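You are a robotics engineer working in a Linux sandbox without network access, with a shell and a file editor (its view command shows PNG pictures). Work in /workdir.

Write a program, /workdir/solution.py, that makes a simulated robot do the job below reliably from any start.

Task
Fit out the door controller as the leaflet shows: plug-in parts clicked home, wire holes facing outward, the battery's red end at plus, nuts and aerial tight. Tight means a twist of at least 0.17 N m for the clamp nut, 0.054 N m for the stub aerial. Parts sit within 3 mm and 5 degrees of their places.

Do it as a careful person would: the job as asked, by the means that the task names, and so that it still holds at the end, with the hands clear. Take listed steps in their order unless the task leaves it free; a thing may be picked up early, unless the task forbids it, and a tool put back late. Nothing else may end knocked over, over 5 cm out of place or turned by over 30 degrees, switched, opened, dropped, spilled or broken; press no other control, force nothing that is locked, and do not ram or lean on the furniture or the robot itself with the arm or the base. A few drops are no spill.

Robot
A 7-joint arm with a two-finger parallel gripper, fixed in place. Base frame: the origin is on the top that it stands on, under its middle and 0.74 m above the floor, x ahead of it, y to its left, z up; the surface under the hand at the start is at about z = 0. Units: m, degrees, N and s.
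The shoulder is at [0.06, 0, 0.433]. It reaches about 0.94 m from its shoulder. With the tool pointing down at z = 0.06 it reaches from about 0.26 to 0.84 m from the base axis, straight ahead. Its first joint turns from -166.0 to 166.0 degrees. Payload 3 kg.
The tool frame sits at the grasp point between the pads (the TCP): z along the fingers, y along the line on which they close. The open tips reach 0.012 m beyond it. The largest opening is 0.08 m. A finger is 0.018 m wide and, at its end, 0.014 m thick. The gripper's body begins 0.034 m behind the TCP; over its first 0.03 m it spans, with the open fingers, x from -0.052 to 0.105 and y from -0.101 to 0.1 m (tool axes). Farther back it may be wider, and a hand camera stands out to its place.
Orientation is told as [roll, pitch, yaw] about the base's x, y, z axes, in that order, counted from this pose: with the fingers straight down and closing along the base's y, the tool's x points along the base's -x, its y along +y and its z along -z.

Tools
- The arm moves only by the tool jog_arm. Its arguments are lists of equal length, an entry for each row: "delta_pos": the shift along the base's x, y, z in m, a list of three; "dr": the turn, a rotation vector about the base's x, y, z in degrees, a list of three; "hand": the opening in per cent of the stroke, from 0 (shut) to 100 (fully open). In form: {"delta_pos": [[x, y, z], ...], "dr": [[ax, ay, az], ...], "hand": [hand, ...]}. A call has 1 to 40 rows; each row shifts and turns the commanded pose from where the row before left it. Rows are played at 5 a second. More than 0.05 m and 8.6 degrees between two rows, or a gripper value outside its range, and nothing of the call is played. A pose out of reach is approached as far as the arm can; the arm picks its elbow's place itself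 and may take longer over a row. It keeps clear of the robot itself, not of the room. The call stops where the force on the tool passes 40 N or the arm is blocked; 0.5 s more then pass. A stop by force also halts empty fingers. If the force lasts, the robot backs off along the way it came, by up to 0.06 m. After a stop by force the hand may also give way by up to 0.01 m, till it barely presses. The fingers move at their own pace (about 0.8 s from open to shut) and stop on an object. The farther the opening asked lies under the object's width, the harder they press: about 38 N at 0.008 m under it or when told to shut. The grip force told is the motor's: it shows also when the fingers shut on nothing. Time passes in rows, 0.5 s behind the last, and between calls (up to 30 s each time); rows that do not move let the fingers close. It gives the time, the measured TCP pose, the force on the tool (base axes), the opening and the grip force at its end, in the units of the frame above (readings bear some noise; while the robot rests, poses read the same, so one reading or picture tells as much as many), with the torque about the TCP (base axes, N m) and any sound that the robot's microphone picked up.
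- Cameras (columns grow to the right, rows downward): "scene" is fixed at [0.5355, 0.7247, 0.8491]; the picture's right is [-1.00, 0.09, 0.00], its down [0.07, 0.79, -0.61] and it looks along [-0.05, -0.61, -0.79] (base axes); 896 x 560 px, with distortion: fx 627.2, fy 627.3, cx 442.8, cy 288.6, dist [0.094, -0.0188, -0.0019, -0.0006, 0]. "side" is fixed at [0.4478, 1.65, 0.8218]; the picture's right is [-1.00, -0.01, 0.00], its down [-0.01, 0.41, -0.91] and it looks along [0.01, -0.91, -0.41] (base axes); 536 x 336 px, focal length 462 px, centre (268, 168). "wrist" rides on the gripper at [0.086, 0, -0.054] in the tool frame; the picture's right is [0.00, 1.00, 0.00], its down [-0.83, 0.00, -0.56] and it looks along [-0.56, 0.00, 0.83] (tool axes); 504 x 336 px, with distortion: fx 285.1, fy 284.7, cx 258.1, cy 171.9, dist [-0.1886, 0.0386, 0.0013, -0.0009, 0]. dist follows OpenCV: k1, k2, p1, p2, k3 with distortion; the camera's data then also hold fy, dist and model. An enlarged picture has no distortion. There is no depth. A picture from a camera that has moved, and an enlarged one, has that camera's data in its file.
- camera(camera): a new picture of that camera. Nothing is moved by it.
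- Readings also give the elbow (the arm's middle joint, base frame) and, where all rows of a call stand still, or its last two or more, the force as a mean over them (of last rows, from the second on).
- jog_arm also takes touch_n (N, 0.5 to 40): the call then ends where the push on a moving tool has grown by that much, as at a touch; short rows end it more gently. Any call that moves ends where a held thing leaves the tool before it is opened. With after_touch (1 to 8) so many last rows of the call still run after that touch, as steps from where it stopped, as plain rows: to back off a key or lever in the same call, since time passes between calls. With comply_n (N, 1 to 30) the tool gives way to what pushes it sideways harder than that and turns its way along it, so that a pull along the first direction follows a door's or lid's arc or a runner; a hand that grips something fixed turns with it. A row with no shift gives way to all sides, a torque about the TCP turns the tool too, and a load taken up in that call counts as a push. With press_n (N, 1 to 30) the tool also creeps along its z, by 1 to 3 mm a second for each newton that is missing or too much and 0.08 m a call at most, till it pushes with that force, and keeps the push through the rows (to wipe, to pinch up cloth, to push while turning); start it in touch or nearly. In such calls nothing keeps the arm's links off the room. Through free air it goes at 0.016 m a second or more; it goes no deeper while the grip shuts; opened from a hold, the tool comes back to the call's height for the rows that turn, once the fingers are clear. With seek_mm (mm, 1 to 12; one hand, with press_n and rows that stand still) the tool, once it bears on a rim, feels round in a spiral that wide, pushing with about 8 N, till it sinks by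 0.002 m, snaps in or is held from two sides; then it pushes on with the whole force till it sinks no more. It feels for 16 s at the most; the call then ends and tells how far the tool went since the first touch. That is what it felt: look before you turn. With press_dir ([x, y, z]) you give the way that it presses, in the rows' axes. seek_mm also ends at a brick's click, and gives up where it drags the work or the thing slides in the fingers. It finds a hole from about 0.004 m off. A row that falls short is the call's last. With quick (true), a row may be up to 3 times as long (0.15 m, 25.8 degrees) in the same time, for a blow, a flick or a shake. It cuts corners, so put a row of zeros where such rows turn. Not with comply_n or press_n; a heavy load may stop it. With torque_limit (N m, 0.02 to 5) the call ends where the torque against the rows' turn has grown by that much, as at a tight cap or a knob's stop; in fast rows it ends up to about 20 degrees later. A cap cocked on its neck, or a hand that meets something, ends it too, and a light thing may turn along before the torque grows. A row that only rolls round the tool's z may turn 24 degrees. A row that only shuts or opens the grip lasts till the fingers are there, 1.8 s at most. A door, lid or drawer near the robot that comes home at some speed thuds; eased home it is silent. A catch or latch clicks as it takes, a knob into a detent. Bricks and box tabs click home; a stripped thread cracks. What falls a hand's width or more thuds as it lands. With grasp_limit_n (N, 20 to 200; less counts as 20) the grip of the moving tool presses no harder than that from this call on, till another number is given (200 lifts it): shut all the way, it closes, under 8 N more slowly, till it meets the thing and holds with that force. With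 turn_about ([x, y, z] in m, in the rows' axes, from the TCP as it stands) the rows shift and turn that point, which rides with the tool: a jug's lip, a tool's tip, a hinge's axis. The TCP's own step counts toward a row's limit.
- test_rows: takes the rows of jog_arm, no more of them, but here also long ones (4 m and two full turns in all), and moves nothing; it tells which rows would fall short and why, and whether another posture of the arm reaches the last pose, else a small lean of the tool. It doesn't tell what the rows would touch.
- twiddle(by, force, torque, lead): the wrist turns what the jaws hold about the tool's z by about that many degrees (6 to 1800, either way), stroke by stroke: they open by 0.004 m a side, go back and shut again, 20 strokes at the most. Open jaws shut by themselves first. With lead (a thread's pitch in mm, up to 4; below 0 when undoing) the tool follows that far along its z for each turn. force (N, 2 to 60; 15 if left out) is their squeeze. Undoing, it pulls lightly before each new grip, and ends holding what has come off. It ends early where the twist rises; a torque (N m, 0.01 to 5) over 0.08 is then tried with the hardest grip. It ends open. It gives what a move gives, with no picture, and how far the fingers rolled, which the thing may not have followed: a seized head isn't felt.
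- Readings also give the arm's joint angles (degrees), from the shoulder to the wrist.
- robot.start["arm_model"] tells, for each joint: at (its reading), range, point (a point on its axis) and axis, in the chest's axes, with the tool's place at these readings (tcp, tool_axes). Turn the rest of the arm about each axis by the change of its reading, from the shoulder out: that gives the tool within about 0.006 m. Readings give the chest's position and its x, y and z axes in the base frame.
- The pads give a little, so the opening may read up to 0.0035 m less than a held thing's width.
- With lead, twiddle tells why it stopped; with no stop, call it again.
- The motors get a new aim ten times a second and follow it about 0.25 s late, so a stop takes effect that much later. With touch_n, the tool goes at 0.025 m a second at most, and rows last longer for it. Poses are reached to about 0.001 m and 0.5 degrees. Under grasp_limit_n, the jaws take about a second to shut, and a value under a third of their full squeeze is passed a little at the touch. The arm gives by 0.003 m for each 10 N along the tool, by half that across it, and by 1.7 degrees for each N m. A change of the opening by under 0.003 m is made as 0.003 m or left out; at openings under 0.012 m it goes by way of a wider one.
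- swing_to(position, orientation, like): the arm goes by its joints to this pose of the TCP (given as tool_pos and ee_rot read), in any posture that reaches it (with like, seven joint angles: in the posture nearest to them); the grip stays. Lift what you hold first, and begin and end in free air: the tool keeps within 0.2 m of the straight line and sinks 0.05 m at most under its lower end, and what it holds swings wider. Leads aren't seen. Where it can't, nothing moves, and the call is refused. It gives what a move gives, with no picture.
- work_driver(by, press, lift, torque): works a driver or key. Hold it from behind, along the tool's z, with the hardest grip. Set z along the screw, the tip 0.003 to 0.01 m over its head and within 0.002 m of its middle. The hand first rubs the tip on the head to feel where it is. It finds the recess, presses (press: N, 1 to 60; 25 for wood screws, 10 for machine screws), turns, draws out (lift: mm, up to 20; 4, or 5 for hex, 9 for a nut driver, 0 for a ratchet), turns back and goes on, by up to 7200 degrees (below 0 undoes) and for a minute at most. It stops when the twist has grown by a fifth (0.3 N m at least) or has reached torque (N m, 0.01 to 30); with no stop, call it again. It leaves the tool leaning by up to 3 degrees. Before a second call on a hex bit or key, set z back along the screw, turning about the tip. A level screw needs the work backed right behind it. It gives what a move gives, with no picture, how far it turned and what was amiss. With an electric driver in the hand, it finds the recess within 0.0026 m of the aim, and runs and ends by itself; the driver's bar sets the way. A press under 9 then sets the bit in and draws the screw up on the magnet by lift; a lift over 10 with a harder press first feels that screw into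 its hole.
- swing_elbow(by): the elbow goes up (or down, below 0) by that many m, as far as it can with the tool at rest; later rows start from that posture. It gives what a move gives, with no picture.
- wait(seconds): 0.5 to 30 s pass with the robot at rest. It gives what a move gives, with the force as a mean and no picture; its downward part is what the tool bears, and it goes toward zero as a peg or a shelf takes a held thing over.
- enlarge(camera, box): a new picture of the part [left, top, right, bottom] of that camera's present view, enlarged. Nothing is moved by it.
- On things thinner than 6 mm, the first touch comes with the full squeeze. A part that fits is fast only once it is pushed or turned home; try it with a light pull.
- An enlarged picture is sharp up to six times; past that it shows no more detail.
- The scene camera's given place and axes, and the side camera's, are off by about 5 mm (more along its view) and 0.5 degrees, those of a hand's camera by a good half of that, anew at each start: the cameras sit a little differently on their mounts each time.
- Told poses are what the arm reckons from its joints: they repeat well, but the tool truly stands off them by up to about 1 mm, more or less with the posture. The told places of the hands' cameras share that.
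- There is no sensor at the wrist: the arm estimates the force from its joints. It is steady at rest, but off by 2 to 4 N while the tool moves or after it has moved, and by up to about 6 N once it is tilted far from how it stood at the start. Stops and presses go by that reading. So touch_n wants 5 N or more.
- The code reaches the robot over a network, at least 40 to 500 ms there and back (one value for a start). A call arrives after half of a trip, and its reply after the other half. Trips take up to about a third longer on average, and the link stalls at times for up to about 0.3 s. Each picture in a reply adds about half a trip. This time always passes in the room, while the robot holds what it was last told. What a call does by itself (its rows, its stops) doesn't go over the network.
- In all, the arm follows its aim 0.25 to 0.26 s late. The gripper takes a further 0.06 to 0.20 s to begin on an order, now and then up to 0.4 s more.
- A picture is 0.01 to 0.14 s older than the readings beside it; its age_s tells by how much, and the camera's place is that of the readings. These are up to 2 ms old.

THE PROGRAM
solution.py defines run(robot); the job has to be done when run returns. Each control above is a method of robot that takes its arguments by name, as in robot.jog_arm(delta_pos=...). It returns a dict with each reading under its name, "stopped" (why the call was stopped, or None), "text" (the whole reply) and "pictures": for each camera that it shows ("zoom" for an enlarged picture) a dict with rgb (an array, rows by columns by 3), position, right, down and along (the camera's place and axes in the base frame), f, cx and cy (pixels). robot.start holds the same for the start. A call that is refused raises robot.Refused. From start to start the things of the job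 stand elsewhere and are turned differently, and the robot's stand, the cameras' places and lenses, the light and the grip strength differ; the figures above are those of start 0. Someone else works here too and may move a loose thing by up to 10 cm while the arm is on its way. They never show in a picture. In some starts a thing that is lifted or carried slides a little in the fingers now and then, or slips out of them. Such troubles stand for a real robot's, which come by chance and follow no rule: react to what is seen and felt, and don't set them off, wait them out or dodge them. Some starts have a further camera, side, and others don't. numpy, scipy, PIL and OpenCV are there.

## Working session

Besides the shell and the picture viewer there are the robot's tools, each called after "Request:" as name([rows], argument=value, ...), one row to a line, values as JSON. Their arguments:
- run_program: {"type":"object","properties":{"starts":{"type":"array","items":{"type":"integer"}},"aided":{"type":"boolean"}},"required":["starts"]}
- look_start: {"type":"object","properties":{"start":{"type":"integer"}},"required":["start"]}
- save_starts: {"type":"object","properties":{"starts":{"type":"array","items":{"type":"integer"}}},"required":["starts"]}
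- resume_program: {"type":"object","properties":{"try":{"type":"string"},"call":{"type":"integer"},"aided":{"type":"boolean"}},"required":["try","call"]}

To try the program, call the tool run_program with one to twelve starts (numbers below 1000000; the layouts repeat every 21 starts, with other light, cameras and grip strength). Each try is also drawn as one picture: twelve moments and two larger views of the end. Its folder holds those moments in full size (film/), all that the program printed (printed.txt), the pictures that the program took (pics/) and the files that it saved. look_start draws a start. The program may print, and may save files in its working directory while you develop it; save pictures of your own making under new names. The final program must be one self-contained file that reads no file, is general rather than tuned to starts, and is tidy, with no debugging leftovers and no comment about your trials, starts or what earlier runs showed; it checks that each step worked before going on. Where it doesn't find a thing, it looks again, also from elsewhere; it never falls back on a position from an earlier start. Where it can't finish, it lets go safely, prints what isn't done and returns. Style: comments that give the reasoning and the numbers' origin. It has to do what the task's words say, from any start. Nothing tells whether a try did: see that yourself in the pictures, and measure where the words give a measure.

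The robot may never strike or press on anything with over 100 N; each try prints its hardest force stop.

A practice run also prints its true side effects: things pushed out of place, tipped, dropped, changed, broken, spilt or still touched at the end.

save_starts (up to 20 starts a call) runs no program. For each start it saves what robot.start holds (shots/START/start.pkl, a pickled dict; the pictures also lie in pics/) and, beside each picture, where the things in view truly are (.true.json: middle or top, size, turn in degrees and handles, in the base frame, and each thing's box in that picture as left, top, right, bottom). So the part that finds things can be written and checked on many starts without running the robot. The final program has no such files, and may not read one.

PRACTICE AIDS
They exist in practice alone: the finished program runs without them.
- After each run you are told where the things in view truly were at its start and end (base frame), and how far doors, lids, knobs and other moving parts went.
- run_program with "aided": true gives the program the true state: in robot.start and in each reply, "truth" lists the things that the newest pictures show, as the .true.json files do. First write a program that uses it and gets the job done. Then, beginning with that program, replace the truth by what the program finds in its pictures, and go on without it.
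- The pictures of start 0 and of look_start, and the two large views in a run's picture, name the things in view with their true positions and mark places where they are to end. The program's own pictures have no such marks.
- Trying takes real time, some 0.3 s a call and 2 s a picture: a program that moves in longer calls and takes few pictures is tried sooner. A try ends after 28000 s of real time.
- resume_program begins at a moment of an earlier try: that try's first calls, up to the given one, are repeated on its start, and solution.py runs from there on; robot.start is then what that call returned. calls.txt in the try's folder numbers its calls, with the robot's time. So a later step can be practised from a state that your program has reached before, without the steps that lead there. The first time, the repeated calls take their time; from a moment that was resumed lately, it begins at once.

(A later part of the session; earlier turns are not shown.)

```bash
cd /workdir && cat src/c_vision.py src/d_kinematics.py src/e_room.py
```

```text
# ---------------------------------------------------------------- pictures and fitting shapes to them

class View:
    """An undistorted picture and the camera's pose (x right, y down, z along)."""

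    def __init__(self, rgb, f, centre, T):
        self.rgb, self.f, self.centre, self.T = rgb, f, np.asarray(centre, float), T
        self.size = np.array(rgb.shape[1::-1])
        self.told, self.blockers, self._edges = T, [], None

    @property
    def eye(self):
        return self.T[:3, 3]

    def project(self, points):
        c = (np.asarray(points) - self.eye) @ self.T[:3, :3]
        return c[..., :2] / np.maximum(c[..., 2:], 1e-3) * self.f + self.centre

    def shows(self, points, border=2):
        uv = self.project(points)
        return ((uv >= border) & (uv <= self.size - 1 - border)).all(-1)

    def scale(self, point):
        """Pixels per metre at a point."""
        return self.f / max((point - self.eye) @ self.T[:3, 2], 0.02)

    def rays(self, uv):
        xy = (np.asarray(uv, float) - self.centre) / self.f
        return np.concatenate([xy, np.ones_like(xy[..., :1])], -1) @ self.T[:3, :3].T

    def on_level(self, uv, z):
        ray = self.rays(uv)
        return self.eye + ray * (z - self.eye[2]) / ray[..., 2:]

    @property
    def edges(self):
        """Edge points to a fraction of a pixel: place, unit normal and a weight from 0 to 1."""
        if self._edges is None:
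            smooth = cv2.GaussianBlur(self.rgb.astype(np.float32), (0, 0), 1.0)
            gx, gy = cv2.Sobel(smooth, -1, 1, 0, scale=0.125), cv2.Sobel(smooth, -1, 0, 1, scale=0.125)
            xx, yy, xy = (gx * gx).mean(2), (gy * gy).mean(2), (gx * gy).mean(2)
            strength = np.sqrt((xx + yy + np.hypot(xx - yy, 2 * xy)) / 2)
            # Grain sets the floor; soft shadows on bright ground stay under the part that grows with brightness.
            floor = 2.0 * np.percentile(strength[::3, ::3], 35) + 0.35 + 0.006 * smooth.mean(2)
            v, u = np.nonzero(strength[2:-2, 2:-2] > floor[2:-2, 2:-2])
            v, u = v + 2, u + 2
            angle = 0.5 * np.arctan2(2 * xy[v, u], xx[v, u] - yy[v, u])
            n = np.c_[np.cos(angle), np.sin(angle)]
            here = strength[v, u]
            ahead, behind, far_ahead, far_behind = (
                ndimage.map_coordinates(strength, [v + s * n[:, 1], u + s * n[:, 0]], order=1) for s in (1, -1, 3, -3))
            # A shadow's slope is wide, an edge's narrow; and sharpening leaves faint echoes beside a strong edge.
            rise = here - np.minimum(far_ahead, far_behind)
            strongest = cv2.dilate(strength, np.ones((7, 7), np.uint8))[v, u]
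            peak = (here > ahead) & (here >= behind) & (rise > 0.8 * floor[v, u]) & (here > 0.22 * strongest)
            offset = 0.5 * (ahead - behind) / np.maximum(2 * here - ahead - behind, 1e-6)
            place = np.c_[u, v] + offset[:, None] * n
            weight = 1 - 0.7 * floor[v, u] / np.maximum(rise, 1e-6)
            self._edges = place[peak], n[peak], weight[peak]
        return self._edges


def match(shape, T, view, index, sigma):
    """Shares the picture's edge points out among the strokes `index`, within about sigma (m).

    Gives per stroke the edge length found and its mean offset (both in m), and the
    derivative of that offset by a nudge of T.
    """
    points, strokes = apply(T, shape.points[index]), shape.strokes[index] @ T[:3, :3].T
    uv = view.project(points)
    span = view.project(points + strokes / 2) - view.project(points - strokes / 2)
    length, along = np.linalg.norm(span, axis=1), unit(span)
    normal = along[:, ::-1] * [-1, 1]
    scale = view.scale(points.mean(0))
    s = max(sigma * scale, 0.6)
    place, n, weight = view.edges
    near = np.flatnonzero(((place > uv.min(0) - 3 * s - 9) & (place < uv.max(0) + 3 * s + 9)).all(1))
    every = int(np.clip(s / 1.5, 1, 5))
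    near = near[::every]
    place, n, weight = place[near], n[near], weight[near] * every
    # The direction is searched together with the place, as a doubled angle since an edge has no sense.
    reach = length.max() / 2 + 3 * s

    def key(p, m):
        return np.c_[p, 0.9 * reach * (m[:, 0] ** 2 - m[:, 1] ** 2), 1.8 * reach * m[:, 0] * m[:, 1]]

    _, j = cKDTree(key(uv, normal)).query(key(place, n), k=5, distance_upper_bound=1.2 * reach)
    i, slot = np.nonzero(j < len(uv))
    j = j[i, slot]
    d = place[i] - uv[j]
    across, beyond = (d * normal[j]).sum(1), np.maximum(np.abs((d * along[j]).sum(1)) - length[j] / 2, 0)
    skew = (n[i] * along[j]).sum(1) / (0.12 + 0.1 * min(sigma / MM, 1.5))
    fit = np.exp(-0.5 * ((across / s) ** 2 + (beyond / (0.5 * s)) ** 2 + skew ** 2))
    share = weight[i] * fit / (np.bincount(i, fit, len(place))[i] + 0.2)
    found = np.bincount(j, share, len(uv))
    offset = np.bincount(j, share * across, len(uv)) / np.maximum(found, 1e-9)
    c = (points - view.eye) @ view.T[:3, :3]
    pull = np.c_[normal, -(normal * c[:, :2]).sum(1) / c[:, 2]] * (view.f / scale / c[:, 2:]) @ view.T[:3, :3].T
    return found / scale, offset / scale, np.c_[pull, np.cross(points - T[:3, 3], pull)], length / scale


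def evidence(shape, T, view, index, sigma):
    """The normal equations that one view gives for a nudge of T (sigma in mm)."""
    if len(index) < 4:
        return np.zeros((6, 6)), np.zeros(6)
    found, offset, J, length = match(shape, T, view, index, sigma * MM)
    # Each 4 mm of edge counts as one measurement that is good to sigma.
    weighted = J.T * np.minimum(found, 1.5 * length) / (4 * MM) / (sigma * MM) ** 2
    return weighted @ J, weighted @ offset


def belief(shift, tilt, yaw):
    """The information matrix of a pose known to `shift` mm, `tilt` degrees out of level and `yaw` degrees."""
    return np.diag(np.r_[np.full(3, shift * MM), np.radians([tilt, tilt, yaw])] ** -2.0)


def refine(shape, T, views, sigmas, prior=None, blockers=None):
    """Moves the shape onto the edges in the views, from coarse to fine (sigmas in mm).

    prior is (pose, information matrix). Gives the pose and the information that the views hold on it.
    """
    blockers = blockers or [()] * len(views)
    info, seen_at, sight = np.zeros((6, 6)), None, None
    lever = np.repeat([1, shape.radius], 3)
    for sigma in sigmas:
        if seen_at is None or np.abs(difference(T, seen_at) * lever).max() > 1.2 * MM:
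            sight, seen_at = [shape.visible(T, v, b)[0] for v, b in zip(views, blockers)], T
        sums = [evidence(shape, T, view, index, sigma) for view, index in zip(views, sight)]
        info, pull = sum(s[0] for s in sums), sum(s[1] for s in sums)
        A = info + np.diag(lever / (4 * sigma * MM)) ** 2
        if prior is not None:
            A, pull = A + prior[1], pull + prior[1] @ difference(prior[0], T)
        T = nudged(T, np.linalg.solve(A, pull))
    return T, info


# ---------------------------------------------------------------- the arm's joints

# Link lengths of the arm (a Franka Panda), as the joint axes in robot.start["arm_model"] give them.
UPPER_ARM, FOREARM, ELBOW_OFFSET, WRIST_OFFSET, WRIST_TO_TCP = 0.316, 0.384, 0.0825, 0.088, 0.207
BALL = 0.06
DOWN = np.diag([-1.0, 1.0, -1.0])


def spin(axis, degrees):
    """Rotation matrices about a coordinate axis (0, 1, 2) for an array of angles."""
    c, s = np.cos(np.radians(degrees)), np.sin(np.radians(degrees))
    R = np.zeros(np.shape(degrees) + (3, 3))
    i, j = (axis + 1) % 3, (axis + 2) % 3
    R[..., axis, axis], R[..., i, i], R[..., j, j], R[..., j, i], R[..., i, j] = 1, c, c, s, -s
    return R


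class Joints:
    """Forward and inverse kinematics for arrays of postures (degrees, as the robot tells them)."""

    def __init__(self, start):
        model = start['arm_model']
        self.low, self.high = np.array(model['range'], float).T
        self.shoulder = np.add(start['chest position'], model['point'][1])

    def chain(self, q):
        """The TCP pose, and the centres of balls that cover the arm from the elbow (first five) to the flange."""
        q = np.moveaxis(np.asarray(q, float), -1, 0)
        upper = spin(2, q[0]) @ spin(1, q[1]) @ spin(2, q[2])
        elbow = self.shoulder + upper @ [ELBOW_OFFSET, 0, UPPER_ARM]
        lower = upper @ spin(1, q[3])
        wrist = elbow + lower @ [-ELBOW_OFFSET, 0, FOREARM]
        fore = lower @ spin(2, q[4])
        last = fore @ spin(1, q[5])
        T = np.zeros(q.shape[1:] + (4, 4))
        T[..., :3, :3] = last @ spin(2, q[6])
        T[..., :3, 3] = wrist + last @ [-WRIST_OFFSET, 0, WRIST_TO_TCP]
        T[..., 3, 3] = 1
        balls = [elbow + lower @ d for d in ([0, 0.05, 0], [0, -0.05, 0], [-ELBOW_OFFSET, 0, 0.09], [-ELBOW_OFFSET, 0, 0.17])]
        balls += [wrist + fore @ d for d in ([0, 0.05, -0.11], [0, 0.07, 0], [0, 0, 0])]
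        balls += [T[..., :3, 3] - d * T[..., :3, 2] for d in (0.235, 0.17)]
        return T, np.stack(balls, -2)

    def self_gap(self, q, T, balls):
        """How far wrist and hand stay from the robot's own column and shoulder, and the hand from the forearm."""
        hand = place(T, HAND_OUTLINE)
        points = np.concatenate([hand, balls[..., 4:, :]], -2) - self.shoulder
        radius = np.r_[np.zeros(len(HAND_OUTLINE)), np.full(balls.shape[-2] - 4, BALL)]
        # The column is 0.06 m in radius and widens to its foot; the shoulder sticks out 0.13 m to both sides.
        column = np.linalg.norm(points - Z * points[..., 2:].clip(-0.4, 0), axis=-1) - np.interp(points[..., 2], [-0.31, -0.18], [0.085, 0.062])
        axis = spin(2, q[..., 0])[..., None, :, 1]
        centre = axis * (points * axis).sum(-1, keepdims=True).clip(-0.07, 0.07) + Z * points[..., 2:].clip(-0.04, 0)
        shoulder = np.linalg.norm(points - centre, axis=-1) - BALL
        forearm = np.linalg.norm(hand[..., None, :] - balls[..., None, 2:6, :], axis=-1) - BALL
        return np.minimum((np.minimum(column, shoulder) - radius).min(-1), forearm.min((-1, -2)))

    def strain(self, q):
        """A cost that is low for natural postures, and high near a joint's end or a stretched elbow (27 degrees)."""
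        spare = np.minimum(q - np.maximum(self.low, [-999, -999, -999, 27, -999, -999, -999]), self.high - q)
        # An elbow out to the side or far back sweeps through room that the camera has not seen.
        astray = (np.sin(np.radians(q[..., 1])) * np.sin(np.radians(q[..., 2]))) ** 2 + (np.minimum(q[..., 1] + 35, 0) / 45) ** 2
        return (np.maximum(1 - spare / 18, 0) ** 2).sum(-1) + 0.5 * astray + 0.05 * (q[..., 2] / 90) ** 2 + 0.05 * (q[..., 4] / 90) ** 2

    def postures(self, T, step=10.0):
        """For n TCP poses, the postures (n, m, 7) that reach them, the last joint sampled; NaN where none does."""
        q7 = np.arange(self.low[6] + 4, self.high[6], step)
        last = T[:, None, :3, :3] @ spin(2, -q7)
        to_wrist = T[:, None, :3, 3] - last @ [-WRIST_OFFSET, 0, WRIST_TO_TCP] - self.shoulder
        a, b = np.hypot(UPPER_ARM, ELBOW_OFFSET), np.hypot(FOREARM, ELBOW_OFFSET)
        with np.errstate(invalid='ignore', divide='ignore'):
            # The elbow's angle follows from the distance between shoulder and wrist centre.
            q4 = (np.arccos(((to_wrist ** 2).sum(-1) - a * a - b * b) / (2 * a * b))
                  + np.arctan2(ELBOW_OFFSET, UPPER_ARM) + np.arctan2(ELBOW_OFFSET, FOREARM))
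            # That same line, in the forearm's axes and in those of the last link, gives joints 5 and 6.
            u = ELBOW_OFFSET * (np.cos(q4) - 1) - UPPER_ARM * np.sin(q4)
            w = ELBOW_OFFSET * np.sin(q4) + UPPER_ARM * np.cos(q4) + FOREARM
            seen = np.einsum('nmij,nmi->nmj', last, to_wrist)
            q5 = np.arcsin(-seen[..., 1] / u)
            q5 = np.concatenate([q5, np.where(q5 > 0, np.pi, -np.pi) - q5], 1)
            q4, u, w, seen, last = (np.concatenate([v, v], 1) for v in (q4, u, w, seen, last))
            q6 = np.arctan2(u * np.cos(q5), w) - np.arctan2(seen[..., 0], seen[..., 2])
            q4, q5, q6 = np.degrees([q4, q5, (q6 + np.pi / 2) % (2 * np.pi) - np.pi / 2])
            upper = last @ spin(1, -q6) @ spin(2, -q5) @ spin(1, -q4)
            q1, q2, q3 = np.degrees([np.arctan2(upper[..., 1, 2], upper[..., 0, 2]), np.arccos(upper[..., 2, 2]),
                                     np.arctan2(upper[..., 2, 1], -upper[..., 2, 0])])
            q = np.stack([q1, q2, q3, q4, q5, q6, np.broadcast_to(np.tile(q7, 2), q1.shape)], -1)
            # The shoulder reaches the same pose bent the other way.
            other = q * [1, -1, 1, 1, 1, 1, 1] - 180 * np.sign(q) * [1, 0, 1, 0, 0, 0, 0]
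            q = np.concatenate([q, other], 1)
            q[~((q > self.low) & (q < self.high)).all(-1)] = np.nan
        return q


# ---------------------------------------------------------------- what is in the hand's way

class Room:
    """The height of everything on the table, on a 1 mm grid round `centre`.

    A height map has no overhangs, so wherever the hand is free it can also rise straight up.
    """

    CELLS, UNIT = 1400, 0.1 * MM

    def __init__(self, joints, centre, things=(), heights=None):
        self.joints, self.centre = joints, np.asarray(centre)[:2]
        self.origin = self.centre - self.CELLS * MM / 2
        self.heights = np.zeros((self.CELLS, self.CELLS), np.int16) if heights is None else heights.copy()
        self.spread = {0: self.heights}
        # Until the table has been seen, the hand keeps above this height everywhere.
        self.lid = 0.0
        for shape, T in things:
            for piece in shape.pieces:
                self.stamp(piece, T)

    def with_things(self, things):
        return Room(self.joints, self.centre, things, self.heights)

    def stamp(self, piece, T):
        corners = (apply(T, piece.corners)[:, :2] - self.origin) / MM
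        (i0, j0), (i1, j1) = np.clip([np.floor(corners.min(0)), np.ceil(corners.max(0))], 0, self.CELLS).astype(int)
        x, y = self.origin[0] + (np.arange(i0, i1)[:, None] + 0.5) * MM, self.origin[1] + (np.arange(j0, j1) + 0.5) * MM
        top, bottom = np.full((i1 - i0, j1 - j0), 2.0), np.full((i1 - i0, j1 - j0), -2.0)
        for a, b, c, d in piece.planes @ inv(T):
            level = -(a * x + b * y + d) / (c if abs(c) > 1e-6 else 1e-6)
            top, bottom = (np.minimum(top, level), bottom) if c > -1e-6 else (top, np.maximum(bottom, level))
        patch = self.heights[i0:i1, j0:j1]
        patch[:] = np.maximum(patch, np.where(top >= bottom, top / self.UNIT, 0))

    def height(self, points, margin=0):
        """The greatest height within `margin` mm of each point."""
        if margin not in self.spread:
            size = 2 * margin + 1
            disc = cv2.getStructuringElement(cv2.MORPH_ELLIPSE if margin < 9 else cv2.MORPH_RECT, (size, size))
            self.spread[margin] = cv2.dilate(self.heights, disc)
        cell = ((points[..., :2] - self.origin) / MM).astype(np.int32).clip(0, self.CELLS - 1)
        return self.spread[margin][cell[..., 0], cell[..., 1]] * self.UNIT

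    def gap(self, T, points, margin):
        """For each pose, how far the points carried by it stay above everything within `margin` mm of them."""
        batches = (place(T[i:i + 200], points) for i in range(0, len(T), 200))
        gaps = [(p[..., 2] - np.maximum(self.height(p, margin), self.lid)).min(-1) for p in batches]
        return np.concatenate(gaps) if gaps else np.zeros(0)

    def arm_gap(self, q):
        """How far the arm stays from the room and from itself."""
        if 'balls' not in self.spread:
            coarse = self.heights.reshape(self.CELLS // 10, 10, -1, 10).max((1, 3)) * self.UNIT
            distance = np.maximum(np.hypot(*np.mgrid[-8:9, -8:9]) * 0.01 - 0.02, 0)
            cap = np.sqrt(np.maximum(BALL ** 2 - distance ** 2, 0))
            self.spread['balls'] = ndimage.grey_dilation(coarse, footprint=distance <= BALL, structure=cap, mode='nearest')
        T, balls = self.joints.chain(q)
        cell = ((balls[..., :2] - self.origin) / 0.01).astype(int).clip(0, self.CELLS // 10 - 1)
        above = (balls[..., 2] - np.maximum(self.spread['balls'][cell[..., 0], cell[..., 1]], self.lid + BALL)).min(-1)
        return np.minimum(above, self.joints.self_gap(q, T, balls))

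    def reach(self, T, near=None, step=10.0):
        """The best posture for each TCP pose and its cost (infinite if none is free); `near` favours short moves."""
        q = self.joints.postures(T, step)
        cost = np.nan_to_num(self.joints.strain(q), nan=np.inf)
        if near is not None:
            way = np.abs(q - near)
            cost = cost + np.nan_to_num(way.max(-1) / 250 + way.sum(-1) / 1500)
        # Only the cheapest dozen of each pose are worth the test for collisions.
        order = np.argsort(cost, 1)[:, :12]
        q, cost = np.take_along_axis(q, order[..., None], 1), np.take_along_axis(cost, order, 1)
        real = np.isfinite(cost)
        gap = self.arm_gap(q[real])
        cost[real] += np.where(gap > 0.008, 0.5 * np.maximum(1 - gap / 0.035, 0), np.inf)
        best = cost.argmin(1)
        return q[np.arange(len(T)), best], cost[np.arange(len(T)), best]

    def way_is_free(self, q0, q1, load):
        """Whether hand, load (points in the tool's frame) and arm stay clear while the joints run evenly from q0 to q1."""
        share = np.linspace(0, 1, int(np.abs(q1 - q0).max() / 1.5) + 3)[:, None]
        q = q0 + share * (q1 - q0)
        T = self.joints.chain(q)[0]
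        p = T[:, :3, 3]
        # swing_to takes this direct way only while the tool stays near the straight line and does not sink.
        off_line = np.linalg.norm(p - p[0] - share * (p[-1] - p[0]), axis=1).max()
        if off_line > 0.16 or p[:, 2].min() < min(p[0, 2], p[-1, 2]) - 0.035:
            return False
        # The ends may be as tight as they are; away from them the way has to be wide.
        from_end = np.minimum(np.abs(q - q0).max(1), np.abs(q - q1).max(1))
        points = np.vstack([HAND_SKIN, load])
        tight, wide = T[from_end <= 4], T[from_end > 4]
        return ((self.gap(tight, points, 4) > 0.003).all() and (self.gap(wide, points, 15) > 0.02).all()
                and (self.arm_gap(q) > np.minimum(0.001 * from_end, 0.01)).all())

    def route(self, q0, q1, load):
        """The postures to swing through from q0 to q1: straight if that is free, else up, over and down."""
        nodes = [q0, q1]
        ends = self.joints.chain(np.array(nodes))[0]
        for rise in (0.05, 0.13, 0.25):
            for q, T in zip((q0, q1), ends):
                found, cost = self.reach(shifted(T, rise * Z)[None], q, 4.0)
                nodes += [found[0]] if np.isfinite(cost[0]) else []
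        # Easy postures with the hand 0.4 m over the table, 0.42 m out, join whatever else cannot be joined.
        bearings = np.degrees(np.arctan2(*(ends[:, 1::-1, 3] - self.joints.shoulder[1::-1]).T))
        nodes += [np.array([bearing, -15, 0, 140, 0, 55, roll]) for bearing, roll in
                  zip(np.linspace(*bearings, 3), np.linspace(q0[6], q1[6], 3))]
        nodes += [(q0 + nodes[-3]) / 2, (q1 + nodes[-1]) / 2]
        nodes = np.array(nodes)
        seconds = 1 + np.abs(nodes[:, None] - nodes).max(-1) / 40
        free = {}
        while True:
            time, before = dijkstra(seconds, indices=0, return_predecessors=True)
            if not np.isfinite(time[1]):
                return None
            way = [1]
            while way[0] != 0:
                way.insert(0, before[way[0]])
            for a, b in zip(way, way[1:]):
                if (a, b) not in free:
                    free[a, b] = self.way_is_free(nodes[a], nodes[b], load)
                if not free[a, b]:
                    seconds[a, b] = np.inf
                    break
            else:
                return nodes[way[1:]]

    def in_sight(self, eyes, point, clear=0.03):
        """Which of the eyes have a free line to the point, not counting its last `clear` m."""
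        length = np.linalg.norm(eyes - point, axis=1)[:, None]
        line = point + unit(eyes - point)[:, None] * (clear + np.linspace(0, 1, 40) ** 1.5 * (length - clear))[..., None]
        past_robot = np.linalg.norm(line[..., :2] - self.joints.shoulder[:2], axis=-1) > 0.09
        return ((line[..., 2] > self.height(line, 4)) & past_robot).all(1)
```

```bash
cd /workdir && cat src/f_arm.py src/g_board.py mk.sh e4.py
```

```text
# ---------------------------------------------------------------- moving and taking pictures

class Trouble(Exception):
    """A step did not go as planned."""


STROKE = 0.08


class Arm:
    """The robot's controls in terms of poses, with the latest readings."""

    def __init__(self, robot):
        self.robot, self.joints = robot, Joints(robot.start)
        self.read(robot.start)
        self.asked = self.opening
        lens = robot.start['pictures']['wrist']
        self.lens = np.array([[lens['f'], 0, lens['cx']], [0, lens.get('fy', lens['f']), lens['cy']], [0, 0, 1]])
        self.distortion, self.frame = np.array(lens.get('dist', np.zeros(5)), float), np.array(lens['rgb'].shape[1::-1])
        self.mount = inv(self.T) @ self.told_camera(lens)
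        self.correction = pose()
        self.load = np.zeros((0, 3))

    @staticmethod
    def told_camera(picture):
        U, _, V = np.linalg.svd(np.array([picture['right'], picture['down'], picture['along']]).T)
        return pose(picture['position'], U @ V)

    def read(self, reply):
        self.reply = reply
        self.T = pose(reply['tool_pos'], Rotation.from_euler('xyz', reply['ee_rot'], degrees=True).as_matrix() @ DOWN)
        self.q, self.opening, self.force = np.array(reply['joint angles']), reply['opening'], np.array(reply['ft_force'])
        return reply

    def rows(self, steps, **options):
        """Plays rows of (shift, turn in radians) at the opening last asked for."""
        steps = np.asarray(steps, float)
        hand = float(np.clip(100 * self.asked / STROKE, 0, 100))
        return self.read(self.robot.jog_arm(delta_pos=steps[:, :3].tolist(), dr=np.degrees(steps[:, 3:]).tolist(),
                                            hand=[hand] * len(steps), **options))

    def slide(self, T, speed=0.1, **options):
        """A straight move. Gives why it stopped early, or None."""
        step = difference(T, self.T)
        # Five rows a second, and at most 6 degrees in a row.
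        count = int(np.clip(np.ceil(max(np.linalg.norm(step[:3]) * 5 / speed, np.degrees(np.linalg.norm(step[3:])) / 6)), 1, 40))
        return self.rows([step / count] * count, **options)['stopped']

    def jaws(self, opening, **options):
        self.asked = opening
        self.rows([np.zeros(6)], **options)

    def travel(self, room, T, q):
        """Through free air to the TCP pose T, in the posture q."""
        load = np.vstack([fingers(self.opening, FINGER_SKIN[::3]), self.load])
        way = room.route(self.q, q, load)
        if way is None:
            raise Trouble('no free way for the arm')
        for k, posture in enumerate(way):
            goal = T if k == len(way) - 1 else self.joints.chain(posture)[0]
            angles = Rotation.from_matrix(goal[:3, :3] @ DOWN).as_euler('xyz', degrees=True)
            try:
                self.read(self.robot.swing_to(position=goal[:3, 3].tolist(), orientation=angles.tolist(), like=posture.tolist()))
            except self.robot.Refused as refusal:
                raise Trouble(f'the arm refused a swing: {refusal}') from None
            if self.reply['stopped']:
                raise Trouble(f'stopped on the way: {self.reply["stopped"]}')

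    def pixel(self, point):
        """Where a point lies in the wrist camera's raw picture, and its distance along the view."""
        c = apply(inv(self.T @ self.mount @ self.correction), point)
        if c[2] < 0.02 or np.hypot(c[0], c[1]) > 1.3 * c[2]:
            return np.full(2, -1.0), c[2]
        return cv2.projectPoints(c[None], np.zeros(3), np.zeros(3), self.lens, self.distortion)[0].ravel(), c[2]

    def photo(self, point, radius):
        """An enlarged picture of a ball round a point."""
        centre, distance = self.pixel(point)
        # Past six times an enlargement shows no more.
        size = self.frame * np.clip(2 * radius * self.lens[1, 1] / max(distance, 0.02) / self.frame[1], 1 / 6, 1)
        return self.enlarge(np.clip(centre - size / 2, 0, self.frame - size), size)

    def quarters(self):
        """All that the wrist camera sees, in four pictures that overlap a little."""
        return [self.enlarge(0.46 * self.frame * corner, 0.54 * self.frame) for corner in itertools.product((0, 1), repeat=2)]

    def enlarge(self, corner, size):
        box = np.r_[corner, corner + size].round().astype(int).tolist()
        picture = self.robot.enlarge(camera='wrist', box=box)['pictures']['zoom']
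        # The robot counts pixels from the picture's corner, this program from the first pixel's middle.
        view = View(picture['rgb'], picture['f'], [picture['cx'] - 0.5, picture['cy'] - 0.5], self.told_camera(picture))
        view.told, view.T = view.T, view.T @ self.correction
        view.blockers = [(FINGER, self.T @ side @ pose(Y * self.opening / 2)) for side in TWO_WAYS]
        return view

    def look_at(self, room, point, distance, earlier=(), apart_by=35.0, steepest=45.0, rolls=()):
        """Brings the wrist camera to face a point, from a direction at least `apart_by` degrees from the `earlier` ones.

        rolls are earlier directions of the picture's right, which the new one has to differ from.
        """
        rays = [Z] + [turn(Z, a) @ turn(Y, tilt) @ Z for tilt in (20, 33, 45) if tilt <= steepest for a in range(0, 360, 30)]
        rays = np.array([r for r in rays if all(r @ unit(e) < np.cos(np.radians(apart_by)) for e in earlier)]).reshape(-1, 3)
        cameras = []
        for far in distance * np.array([1.0, 1.25, 1.6]):
            for ray in rays[room.in_sight(point + far * rays, point)]:
                right = unit(np.cross(Y, ray))
                facing = np.c_[right, np.cross(-ray, right), -ray]
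                cameras += [pose(point + far * ray, facing @ spin(2, roll)) for roll in range(0, 360, 30)]
        cameras = np.array([c for c in cameras if all(c[:3, 0] @ r < 0.55 for r in rolls)]).reshape(-1, 4, 4)
        T = cameras @ inv(self.mount)
        free = (room.gap(T, np.vstack([HAND_OUTLINE, fingers(STROKE, FINGER.corners), self.load]), 15) > 0.04) & (T[:, 2, 2] < -0.4)
        T, cameras = T[free], cameras[free]
        q, cost = room.reach(T, self.q, 15.0)
        cost += 1.2 * (np.linalg.norm(cameras[:, :3, 3] - point, axis=1) / distance - 1)
        for k in np.argsort(cost)[:6]:
            if np.isfinite(cost[k]):
                try:
                    return self.travel(room, T[k], q[k])
                except Trouble:
                    if self.reply['stopped']:
                        raise
        raise Trouble('no place to look from')


# ---------------------------------------------------------------- finding the board and truing the camera

def outline(view, points):
    """The filled outline of a convex body in a picture, ready for cv2 with four bits after the point."""
    return cv2.convexHull((view.project(points).clip(-3000, 3000) * 16).astype(np.int32))


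def uncovered(view):
    """The pixels that the fingers leave free."""
    free = np.ones(view.rgb.shape[:2], np.uint8)
    for shape, T in view.blockers:
        cv2.fillConvexPoly(free, outline(view, apply(T, shape.middle + 1.08 * (shape.corners - shape.middle))), 0, shift=4)
    return free


def sample(view, image, points):
    """The values of an image, laid over the view's picture, at a grid of points; zero outside it."""
    uv = view.project(points).astype(np.float32)
    return cv2.remap(image, uv[..., 0], uv[..., 1], cv2.INTER_LINEAR)


def tones(rgb):
    """Brightness and greenness, as logarithms so that light and colour cast only add a constant."""
    r, g, b = np.moveaxis(np.log(np.asarray(rgb, np.float32) + 0.03), -1, 0)
    return np.stack([(r + g + b) / 3, 3 * (g - (r + b) / 2)], -1)


def match_board(views, guess, cell, half_size, search, turns):
    """The board's pose whose plan, drawn from above, best matches the views. Gives it and the correlation."""
    half = (np.array(half_size) / cell).astype(int)
    plan = np.empty((*(8 * half[::-1]), 3), np.float32)
    plan[:] = COLOURS['mat']
    for piece in sorted(BOARD.pieces + CHASSIS.pieces, key=lambda p: p.high[2]):
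        corners = cv2.convexHull(((piece.corners[:, :2] / cell + half) * 4 * 16 - 8).astype(np.int32))
        cv2.fillConvexPoly(plan, corners, COLOURS[piece.paint], shift=4)
    plan = tones(cv2.resize(plan, tuple(2 * half), interpolation=cv2.INTER_AREA))
    n = int(search / cell) + half.max()
    grid = np.stack([*np.meshgrid(*[(np.arange(-n, n) + 0.5) * cell] * 2), np.full((2 * n, 2 * n), 0.016)], -1)
    grid, total, weight = apply(guess, grid), 0, 1e-9
    for view in views:
        steepness = unit(view.eye - grid)[..., 2:].astype(np.float32)
        share = steepness ** 8 * sample(view, uncovered(view), grid)[..., None]
        smooth = cv2.GaussianBlur(view.rgb, (0, 0), max(0.4 * cell * view.f / view.eye[2], 0.5))
        total, weight = total + share * sample(view, smooth, grid) / 255, weight + share
    top, found = tones(total / weight + 0.4 * (weight < 1e-8)), []
    for angle in turns:
        turned = cv2.warpAffine(top, cv2.getRotationMatrix2D((n - 0.5, n - 0.5), float(angle), 1), (2 * n, 2 * n), borderMode=cv2.BORDER_REPLICATE)
        _, score, _, corner = cv2.minMaxLoc(cv2.matchTemplate(turned, plan, cv2.TM_CCOEFF_NORMED))
        found.append((score, angle, *((corner + half - n) * cell)))
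    score, angle, x, y = max(found)
    return guess @ pose(R=turn(Z, angle)) @ pose((x, y, 0)), score


def level(T):
    """The nearest pose with z straight up."""
    return pose(T[:3, 3], turn(Z, np.degrees(np.arctan2(T[1, 0] - T[0, 1], T[0, 0] + T[1, 1]))))


def calibrate(T, views, correction):
    """Fits the chassis' pose and the wrist camera's true place on its mount together, from views with different rolls."""
    # The camera is told to be off by some 3 mm and 0.3 degrees; the chassis lies level.
    known = np.r_[np.full(3, 1 / 0.004), np.full(3, 1 / 0.006), 0, 0, 0, 1 / 0.002, 1 / 0.002, 0] ** 2
    # The arm's told pose is good to about 0.4 mm and 0.06 degrees only, however well a picture fits.
    wobble = np.diag(np.repeat([0.0004, 0.001], 3) ** 2)
    for sigmas in ((5, 4, 3, 3, 2, 2, 2, 1.4, 1.4, 1, 1, 0.7), (2, 1.4, 1, 1, 0.7, 0.7, 0.5), (0.7, 0.5, 0.5, 0.4, 0.3, 0.3)):
        terms = []
        for view in views:
            view.T = view.told @ correction
            seen, info = refine(CHASSIS, T, [view], sigmas, (T, belief(15, 1.0, 5.0)))
            # Moving the camera is, to the picture, moving the chassis the other way.
            G = np.hstack([-np.kron(np.eye(2), view.told[:3, :3]), np.eye(6)])
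            G[:3, 3:6] = np.cross(T[:3, 3] - view.eye, view.told[:3, :3].T).T
            terms.append((G, np.linalg.solve(np.eye(6) + info @ wobble, info), difference(seen, T)))
        trust = np.ones(len(views))
        for _ in range(6):
            A = np.diag(known) + sum(w * G.T @ W @ G for w, (G, W, _) in zip(trust, terms))
            b = sum(w * G.T @ W @ d for w, (G, W, d) in zip(trust, terms))
            step = np.linalg.solve(A, b - known * np.r_[difference(correction, pose()), difference(T, level(T))])
            # A view whose fit went astray loses its say.
            trust = np.array([1 / (1 + (d - G @ step) @ W @ (d - G @ step) / 20) for G, W, d in terms])
        correction, T = nudged(correction, step[:6]), nudged(T, step[6:])
    for view in views:
        view.T = view.told @ correction
    return level(T), correction


def agreement(shape, T, view, sigma, blockers=()):
    """The length of the shape's edges in sight, and how much of it the picture shows within sigma (mm)."""
    index = shape.visible(T, view, blockers)[0]
    if len(index) < 4:
        return np.zeros(2)
    found, offset, _, length = match(shape, T, view, index, sigma * MM)
    return np.array([length.sum(), (np.minimum(found / 0.6, length) * np.exp(-0.5 * (offset / (1.5 * sigma * MM)) ** 2)).sum()])


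def find_board(arm):
    """Looks round from high up, then closely at the chassis. Gives the board's pose and the wide views."""
    # The leaflet, 0.27 m high, is the tallest thing on the table; till it is found it may be anywhere.
    room = Room(arm.joints, (0.35, 0), [(PEDESTAL, pose())])
    room.lid = 0.27
    arm.asked = STROKE
    arm.slide(shifted(arm.T, Z * max(0.4 - arm.T[2, 3], 0)), 0.2)
    wide = []
    for bearings, reach in (((0, -55, 55), 0.42), ((25, -25, -80, 80), 0.52)):
        for bearing in bearings:
            T = pose(arm.joints.shoulder * [1, 1, 0], turn(Z, bearing)) @ pose((reach, 0, 0.47), turn(Y, 20) @ DOWN)
            arm.travel(room, T, room.reach(T[None], arm.q)[0][0])
            wide.append(arm.enlarge(np.zeros(2), arm.frame))
        board, _ = match_board(wide, pose((0.35, 0, 0)), 6 * MM, (0.42, 0.18), 0.5, range(0, 360, 3))
        views = []
        try:
            for _ in range(6):
                middle = apply(board, [-0.02, 0, 0.02])
                arm.look_at(room, middle, 0.4, [v.eye - middle for v in views[-3:]], 24, rolls=[v.T[:3, 0] for v in views[-2:]])
                views.append(arm.photo(middle, 0.115))
                if len(views) == 1:
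                    board, _ = match_board(views, board, 1.5 * MM, (0.15, 0.09), 0.04, np.arange(-5, 5.1, 0.5))
        except Trouble:
            if len(views) < 3:
                continue
        board, correction = calibrate(board, views, arm.correction)
        length, seen = sum(agreement(CHASSIS, board, view, 0.6) for view in views)
        print('chassis', seen / length)
        if seen > 0.3 * length:
            arm.correction = correction
            for view in wide:
                view.T = view.told @ correction
            return board, wide + views
    raise Trouble('the chassis is not to be seen')
#!/bin/bash
cat src/*.py "$@" > solution.py

import pickle,time
def pack(v): return dict(jpg=cv2.imencode('.png',v.rgb)[1],f=v.f,c=v.centre,T=v.T,told=v.told,bl=[b[1] for b in v.blockers])
def run(robot):
    out=open('out.txt','w'); t0=time.time()
    def P(*x): print(round(time.time()-t0),round(time.process_time(),1),arm.reply['time_s'],*x,file=out,flush=True)
    things={}
    def note(r):
        for t in r.get('truth') or []:
            if 'centre' in t: things[(t['name'],tuple(np.round(t['centre'],2)))]=t
    en=robot.enlarge
    class R:
        def __getattr__(s,k): return getattr(robot,k)
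        def enlarge(s,**k):
            r=en(**k); note(r); return r
    arm=Arm(R()); note(robot.start)
    board,views=find_board(arm)
    P(board.round(4),(difference(arm.correction,pose())*[1e3,1e3,1e3,57,57,57]).round(2))
    log=dict(board=board,corr=arm.correction,first=[pack(v) for v in views],pads=[pack(arm.photo(apply(arm.T,[0,s*.044,0]),.02)) for s in(-1,1)],survey=[],close=[])
    room=Room(arm.joints,board[:3,3],[(PEDESTAL,pose()),(Shape([box(0,290,540,250,0,275,'board'),box(0,0,1300,800,0,10,'board'),box(-440,290,300,300,0,120,'board'),box(440,290,300,300,0,120,'board')],1.0),board)])
    for x,y in ((-.36,.13),(-.36,-.11),(0,-.08),(.3,-.08),(.33,.15)):
        try: arm.look_at(room,apply(board,[x,y,0.01]),0.42,steepest=20)
        except Trouble as e:
            P('steep',x,y,e)
            try: arm.look_at(room,apply(board,[x,y,0.01]),0.42)
            except Trouble as e: P(x,y,e); continue
        log['survey']+=[pack(v) for v in arm.quarters()]; P('survey',x,y,arm.q.round())
    parts=[t for t in things.values() if any(k in t['name'] for k in 'plug relay card radio nut aerial battery'.split())]
    parts.sort(key=lambda t:apply(inv(board),t['centre'])[0]); seen=[[] for t in parts]
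    for k,t in enumerate(parts):
        p=np.array(t['centre'])
        while len(seen[k])<3:
            try: arm.look_at(room,p,0.32,seen[k],33)
            except Trouble as e: P(t['name'],len(seen[k]),e); break
            n=len(seen[k]); eye=(arm.T@arm.mount)[:3,3]
            for j,u in enumerate(parts):
                c=np.array(u['centre']); uv,d=arm.pixel(c); r=unit(eye-c)
                if j==k or (len(seen[j])<3 and (uv>[40,30]).all() and (uv<[464,225]).all() and d<0.5 and r[2]>0.64 and all(r@unit(e)<0.84 for e in seen[j]) and room.in_sight(eye[None],c)[0]):
                    seen[j].append(eye-c); log['close'].append((j,pack(arm.photo(c,0.065 if 'battery' in u['name'] else 0.042))))
            P('look',t['name'],[len(s) for s in seen],arm.q.round())
    log['parts']=parts; log['things']=list(things.values())
    pickle.dump(log,open('log.pkl','wb')); P('end')
```

```bash
cd /workdir && cat dv.py ds.py truth.py fake.py t9.py mont.py
```

```text
"dev helpers: load the sources, views from logs, overlays"
import glob,pickle,os,time
for _f in sorted(glob.glob('/workdir/src/*.py')): exec(compile(open(_f).read(),_f,'exec'))
from mont import mont
def campose(pic):
    U,_,V=np.linalg.svd(np.array([pic['right'],pic['down'],pic['along']]).T); return pose(pic['position'],U@V)
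def mkview(pic,corr=np.eye(4),off=0.5):
    return View(pic['rgb'],pic['f'],[pic['cx']-off,pic['cy']-off],campose(pic)@corr)
def overlay(view,items,k=2,edges=False,gamma=0.7,crop=None):
    im=(255*(view.rgb/255.)**gamma).astype(np.uint8)[:,:,::-1]
    im=cv2.resize(im,None,fx=k,fy=k,interpolation=cv2.INTER_CUBIC)
    f=lambda p:tuple(np.round(((p+0.5)*k-0.5)*16).astype(int).tolist())
    if edges:
        for p,w in zip(view.edges[0],view.edges[2]): cv2.circle(im,f(p),0,(0,int(255*w),255),-1,shift=4)
    for it in items:
        sh,T=it[:2]; i,o=sh.visible(T,view,it[2] if len(it)>2 else ())
        a=view.project(apply(T,sh.points[i]-sh.strokes[i]*.3));b=view.project(apply(T,sh.points[i]+sh.strokes[i]*.3))
        for p,q in zip(a,b): cv2.line(im,f(p),f(q),(255,0,255) if len(it)<4 else it[3],1,cv2.LINE_AA,4)
    if crop is not None:
        c=(view.project(crop[0])*k).astype(int); r=int(crop[1]*view.scale(crop[0])*k)
        im=im[max(0,c[1]-r):c[1]+r,max(0,c[0]-r):c[0]+r]
    return im
def explained(shape,T,view,sigma=0.15,blockers=()):
    i,o=shape.visible(T,view,blockers)
    if len(i)<4: return 0
    found,off,J,l=match(shape,T,view,i,sigma*MM)
    return (np.minimum(found,1.2*l)*np.exp(-0.5*(off/(sigma*MM))**2)).sum()/MM
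def skewm(d): return np.array([[0,-d[2],d[1]],[d[2],0,-d[0]],[-d[1],d[0],0]])
def joint(items,corr,sigmas,zprior=None):
    "items: [shape,T,views(with .T0)] ; returns corr"
    for sg in sigmas:
        n=len(items);A=np.zeros((6+6*n,)*2);b=np.zeros(6+6*n)
        A[:6,:6]+=np.diag(1/np.array([.003]*3+[.006]*3)**2); b[:6]-=A[:6,:6]@difference(corr,np.eye(4))
        for k,it in enumerate(items):
            sh,T,V=it[:3]
            for v in V:
                v.T=v.T0@corr
                I,p=evidence(sh,T,v,sh.visible(T,v)[0],sg)
                R=v.T0[:3,:3];G=np.zeros((6,6+6*n));G[:3,:3]=-R;G[:3,3:6]=skewm(T[:3,3]-v.eye)@R;G[3:,3:6]=-R;G[:,6+6*k:12+6*k]=np.eye(6)
                A+=G.T@I@G;b+=G.T@p
            A[6+6*k:12+6*k,6+6*k:12+6*k]+=np.diag(np.repeat([1,sh.radius],3)/(4*sg*MM))**2
            if len(it)>3 and it[3] is not None:
                A[8+6*k,8+6*k]+=1/(0.0002)**2; b[8+6*k]+=(it[3]-apply(T,sh.middle)[2])/(0.0002)**2
        x=np.linalg.solve(A,b);corr=nudged(corr,x[:6])
        for k,it in enumerate(items): it[1]=nudged(it[1],x[6+6*k:12+6*k])
    for it in items:
        for v in it[2]: v.T=v.T0@corr
    return corr
def fitdims(make,par,sets,names=None,rounds=(0.5,0.3,0.2,0.15,0.12),free=True,show=True):
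    "sets: list of [T,view] each with own pose. Gauss-Newton on dims by numeric derivative of stroke points"
    par=dict(par);names=names or list(par)
    for sg in rounds:
      for rep in range(2):
        sh=make(**par);D=[]
        for k in names:
            s2=make(**{**par,k:par[k]+0.02})
            tr=cKDTree(np.c_[s2.points,0.003*np.abs(unit(s2.strokes)),0.002*s2.sides.sum(1)]);d,j=tr.query(np.c_[sh.points,0.003*np.abs(unit(sh.strokes)),0.002*sh.sides.sum(1)])
            dd=s2.points[j]-sh.points;t=unit(sh.strokes);dd-=t*(dd*t).sum(1,keepdims=True);dd[np.linalg.norm(dd,axis=1)>0.1*MM]=0
            D.append(dd/0.02)
        D=np.array(D);A=np.eye(len(names))*1/(3*sg)**2;b=np.zeros(len(names));keep=[]
        for st in sets:
            T,v=st[:2];i=sh.visible(T,v)[0]
            if len(i)<4: keep.append(None);continue
            found,off,J,l=match(sh,T,v,i,sg*MM);w=np.minimum(found,1.5*l)/(4*MM)/(sg*MM)**2
            Jd=np.einsum('knc,nc->nk',D[:,i]@T[:3,:3].T,J[:,:3])
            P=np.diag(1/np.array([0.0003]*3+[0.004]*3)**2)*(1 if free else 1e4)
            Ai=np.linalg.inv((J.T*w)@J+P);bp=(J.T*w)@off+P@difference(st[2],T);C=(J.T*w)@Jd
            A+=(Jd.T*w)@Jd-C.T@Ai@C;b+=(Jd.T*w)@off-C.T@Ai@bp;keep.append((Ai,bp,C))
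        x=np.linalg.solve(A,b)
        for k,d in zip(names,x): par[k]+=d
        for st,kp in zip(sets,keep):
            if kp: st[0]=nudged(st[0],kp[0]@(kp[1]-kp[2]@x))
    sd=np.sqrt(np.diag(np.linalg.inv(A)))
    if show: print(' '.join(f'{k}={par[k]:.2f}'+('?' if s>0.1 else '') for k,s in zip(names,sd)))
    return par
def defaults(f):
    import inspect
    return {k:p.default for k,p in inspect.signature(f).parameters.items() if isinstance(p.default,(int,float))}
from dv import *
from truth import board as tboard, things as tthings
def unpack(d,corr=None):
    v=View(cv2.imdecode(d['jpg'],1),d['f'],d['c'],d['T'] if corr is None else d['told']@corr);v.told=d['told'];v.blockers=[(FINGER,T) for T in d['bl']];return v
def logs(): return sorted(glob.glob('/workdir/runs/01[0-2]_start*/log.pkl'),key=lambda p:int(p.split('start')[1].split('/')[0]))
def num(p): return int(p.split('start')[1].split('/')[0])
import json,collections,numpy as np
def things(s):
    th={}
    for ss in (s%21,s%21+21):
        for c in ['scene','wrist','side']:
            try: d=json.load(open(f'/workdir/shots/{ss}/pics/000_{c}.true.json'))
            except: continue
            for t in d['things']:
                if ss!=s and 'plug' in t['name'] and False: continue
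                th[(t['name'],tuple(np.round(t.get('centre',[0]),2)))]=t
    return list(th.values())
def board(s):
    "centre xy and yaw of the chassis, from the aerial which always stands at the same place"
    T=things(s)
    a=[t for t in T if t['name']=='stub aerial'][0]
    y=np.radians(a['yaw']); R=np.array([[np.cos(y),-np.sin(y)],[np.sin(y),np.cos(y)]])
    return np.array(a['centre'][:2])-R@np.array([0.2998,0.0948]),a['yaw'],R
"offline kinematic stand-in for the robot, with a flat-shaded renderer"
from dv import *
from truth import board as tboard, things as tthings
def render(f,c,T,items,size=(504,332),ss=1):
    W,H=size;v=View(np.zeros((H,W,3),np.uint8),f,c,T);uv=np.stack(np.meshgrid(np.arange(W),np.arange(H)),-1);ray=v.rays(uv).astype(np.float32)
    depth=np.where(ray[...,2]<-1e-3,-v.eye[2]/np.minimum(ray[...,2],-1e-3),50).astype(np.float32);img=np.empty((H,W,3),np.float32);img[:]=COLOURS['mat']
    L=unit(np.array([.3,.2,1.]))
    for sh,U in items:
        for p in sh.pieces:
            P=apply(U,p.corners);z=(P-v.eye)@T[:3,2]
            if z.max()<0.01: continue
            q=v.project(P);a=np.clip(np.floor(q.min(0)),0,size).astype(int);b=np.clip(np.ceil(q.max(0))+1,0,size).astype(int)
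            if z.min()<0.01: a,b=(0,0),size
            if b[0]<=a[0] or b[1]<=a[1]: continue
            pl=p.planes@inv(U);r=ray[a[1]:b[1],a[0]:b[0]]@pl[:,:3].T.astype(np.float32)+1e-12;t=-(pl[:,:3]@v.eye+pl[:,3]).astype(np.float32)/r
            ti=np.where(r<0,t,-9);k=ti.argmax(-1);ti=ti.max(-1);to=np.where(r>0,t,99).min(-1);d=depth[a[1]:b[1],a[0]:b[0]];m=(ti<to)&(ti>0)&(ti<d)
            d[m]=ti[m];img[a[1]:b[1],a[0]:b[0]][m]=(0.6+0.42*(pl[:,:3]@L).clip(-.3,1))[k[m],None]*np.array(COLOURS[p.paint])
    return (cv2.GaussianBlur(img,(0,0),.6)*200+np.random.randn(H,W,3)*1.0).clip(0,255).astype(np.uint8)
class Refused(Exception): pass
class Fake:
    Refused=Refused
    def __init__(s,n,parts=(),leaf=None):
        s.start=pickle.load(open(f'shots/{n}/start.pkl','rb'));s.J=Joints(s.start);s.q=np.array(s.start['joint angles']);s.T=s.J.chain(s.q)[0]
        c,yaw,_=tboard(n);s.B=pose([*c,0],turn(Z,yaw));s.parts=[[k,T.copy()] for k,T in parts];s.open=.08;s.t=0;s.held=None;s.calls=0;s.pics=0;s.hits=[]
        s.fixed=[(BOARD,s.B),(CHASSIS,s.B),(PEDESTAL,pose()),(LEAFLET,s.B@pose([0,.19,0]) if leaf is None else leaf)]
        a=Arm(s);s.mount=a.mount;s.K=a.lens;s.dist=a.distortion
        s.start['truth']=tthings(n)
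    def reply(s,dt=0,**k):
        s.t+=dt+.2;s.calls+=1
        if s.held is not None: s.held[0][1]=s.T@s.held[1]
        return dict(dict(stopped=None,text='',time_s=round(s.t,1),tool_pos=s.T[:3,3].tolist(),ee_rot=Rotation.from_matrix(s.T[:3,:3]@DOWN).as_euler('xyz',degrees=True).tolist(),ft_force=[0,0,0],ft_torque=[0,0,0],opening=s.open,finger_force=0,pictures={},**{'joint angles':s.q.tolist()}),**k)
    def ik(s,T,like):
        q=s.J.postures(T[None],1.0)[0];q=q[np.isfinite(q[:,0])]
        return q[((q-like)**2).sum(1).argmin()] if len(q) else None
    def swing_to(s,position,orientation,like):
        T=pose(position,Rotation.from_euler('xyz',orientation,degrees=True).as_matrix()@DOWN);q=s.ik(T,like)
        if q is None: raise Refused('no ik')
        dt=.9+np.abs(q-s.q).max()/41;s.q,s.T=q,T;return s.reply(dt)
    def wait(s,seconds): return s.reply(seconds,**{'mean force':[0,0,0]})
    def test_rows(s,**k): return s.reply()
    def jog_arm(s,delta_pos,dr,hand,**k):
        assert 1<=len(hand)<=40 and np.linalg.norm(delta_pos,axis=1).max()<=.05 and np.linalg.norm(dr,axis=1).max()<=8.6
        for d,w,h in zip(delta_pos,dr,hand):
            T=nudged(s.T,np.r_[d,np.radians(w)]);q=s.ik(T,s.q)
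            if q is None: s.hits.append('short');break
            s.q,s.T=q,T;s.grip(h*.0008)
        return s.reply(.5+.2*len(hand))
    def grip(s,o): s.open=o
    def enlarge(s,camera,box):
        assert 0<=box[0]<box[2]<=504 and 0<=box[1]<box[3]<=336,box
        p=cv2.undistortPoints(np.array([[box[0],box[1]],[box[2],box[3]],[box[0],box[3]],[box[2],box[1]]],float)[:,None],s.K,s.dist)[:,0]
        lo,hi=p.min(0),p.max(0);f=min(504/(hi-lo)[0],332/(hi-lo)[1]);c=np.array([252,166])-f*(lo+hi)/2;C=s.T@s.mount;s.pics+=1
        items=s.fixed+[(k.shape,T) for k,T in s.parts]+[(FINGER,s.T@u@pose(Y*s.open/2)) for u in TWO_WAYS]
        return s.reply(pictures={'zoom':dict(rgb=render(f,c-.5,C,items),f=f,cx=c[0],cy=c[1],position=C[:3,3],right=C[:3,0],down=C[:3,1],along=C[:3,2])})
from ds import *
ims=[]
for p in logs():
    L=pickle.load(open(p,'rb'));V=[unpack(d,pose()) for d in L['first']];c,yaw,_=tboard(num(p));Bt=pose([*c,0],turn(Z,yaw));t0=time.time()
    B,s1=match_board(V[:3],pose((.35,0,0)),6*MM,(.42,.18),.5,range(0,360,3));e1=difference(B,Bt)
    B,s2=match_board(V[3:4],B,1.5*MM,(.15,.09),.04,np.arange(-5,5.1,.5));e2=difference(B,Bt)
    B,corr=calibrate(B,V[3:],pose());u=[1e3,1e3,1e3,57,57,57]
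    print(num(p),round(s1,2),(e1*u)[[0,1,5]].round(1),round(s2,2),(e2*u)[[0,1,5]].round(1),(difference(B,Bt)*u).round(2),(difference(corr,pose())*u).round(2),[round(a[1]/a[0],2) for a in (agreement(CHASSIS,B,v,.4) for v in V[3:])],round(time.time()-t0,1))
    pickle.dump((B,corr),open(p.replace('log.pkl','cal.pkl'),'wb'))
    ims.append(overlay(unpack(L['pads'][1],corr),[(Shape([box(0,4.2,17.4,8.4,-5.7,11.9,'b')]),L['pads'][1]['bl'][0])],1,gamma=.5)[:,60:400])
    if num(p)==5: big=overlay(V[5],[(CHASSIS,B),(BOARD,B,(),(255,0,0))],2,gamma=.7)
mont(ims,'v/m1.png',3);cv2.imwrite('v/m2.png',big)
import sys, cv2, numpy as np
def mont(files,out,cols=3,scale=1.0):
    ims=[cv2.imread(f) if isinstance(f,str) else f for f in files]
    ims=[cv2.resize(i,None,fx=scale,fy=scale,interpolation=cv2.INTER_AREA if scale<1 else cv2.INTER_CUBIC) for i in ims]
    h=max(i.shape[0] for i in ims); w=max(i.shape[1] for i in ims)
    rows=(len(ims)+cols-1)//cols
    M=np.zeros((rows*h,cols*w,3),np.uint8)
    for k,i in enumerate(ims):
        r,c=divmod(k,cols); M[r*h:r*h+i.shape[0],c*w:c*w+i.shape[1]]=i
    cv2.imwrite(out,M)
if __name__=='__main__':
    mont(sys.argv[4:],sys.argv[1],int(sys.argv[2]),float(sys.argv[3]))
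```

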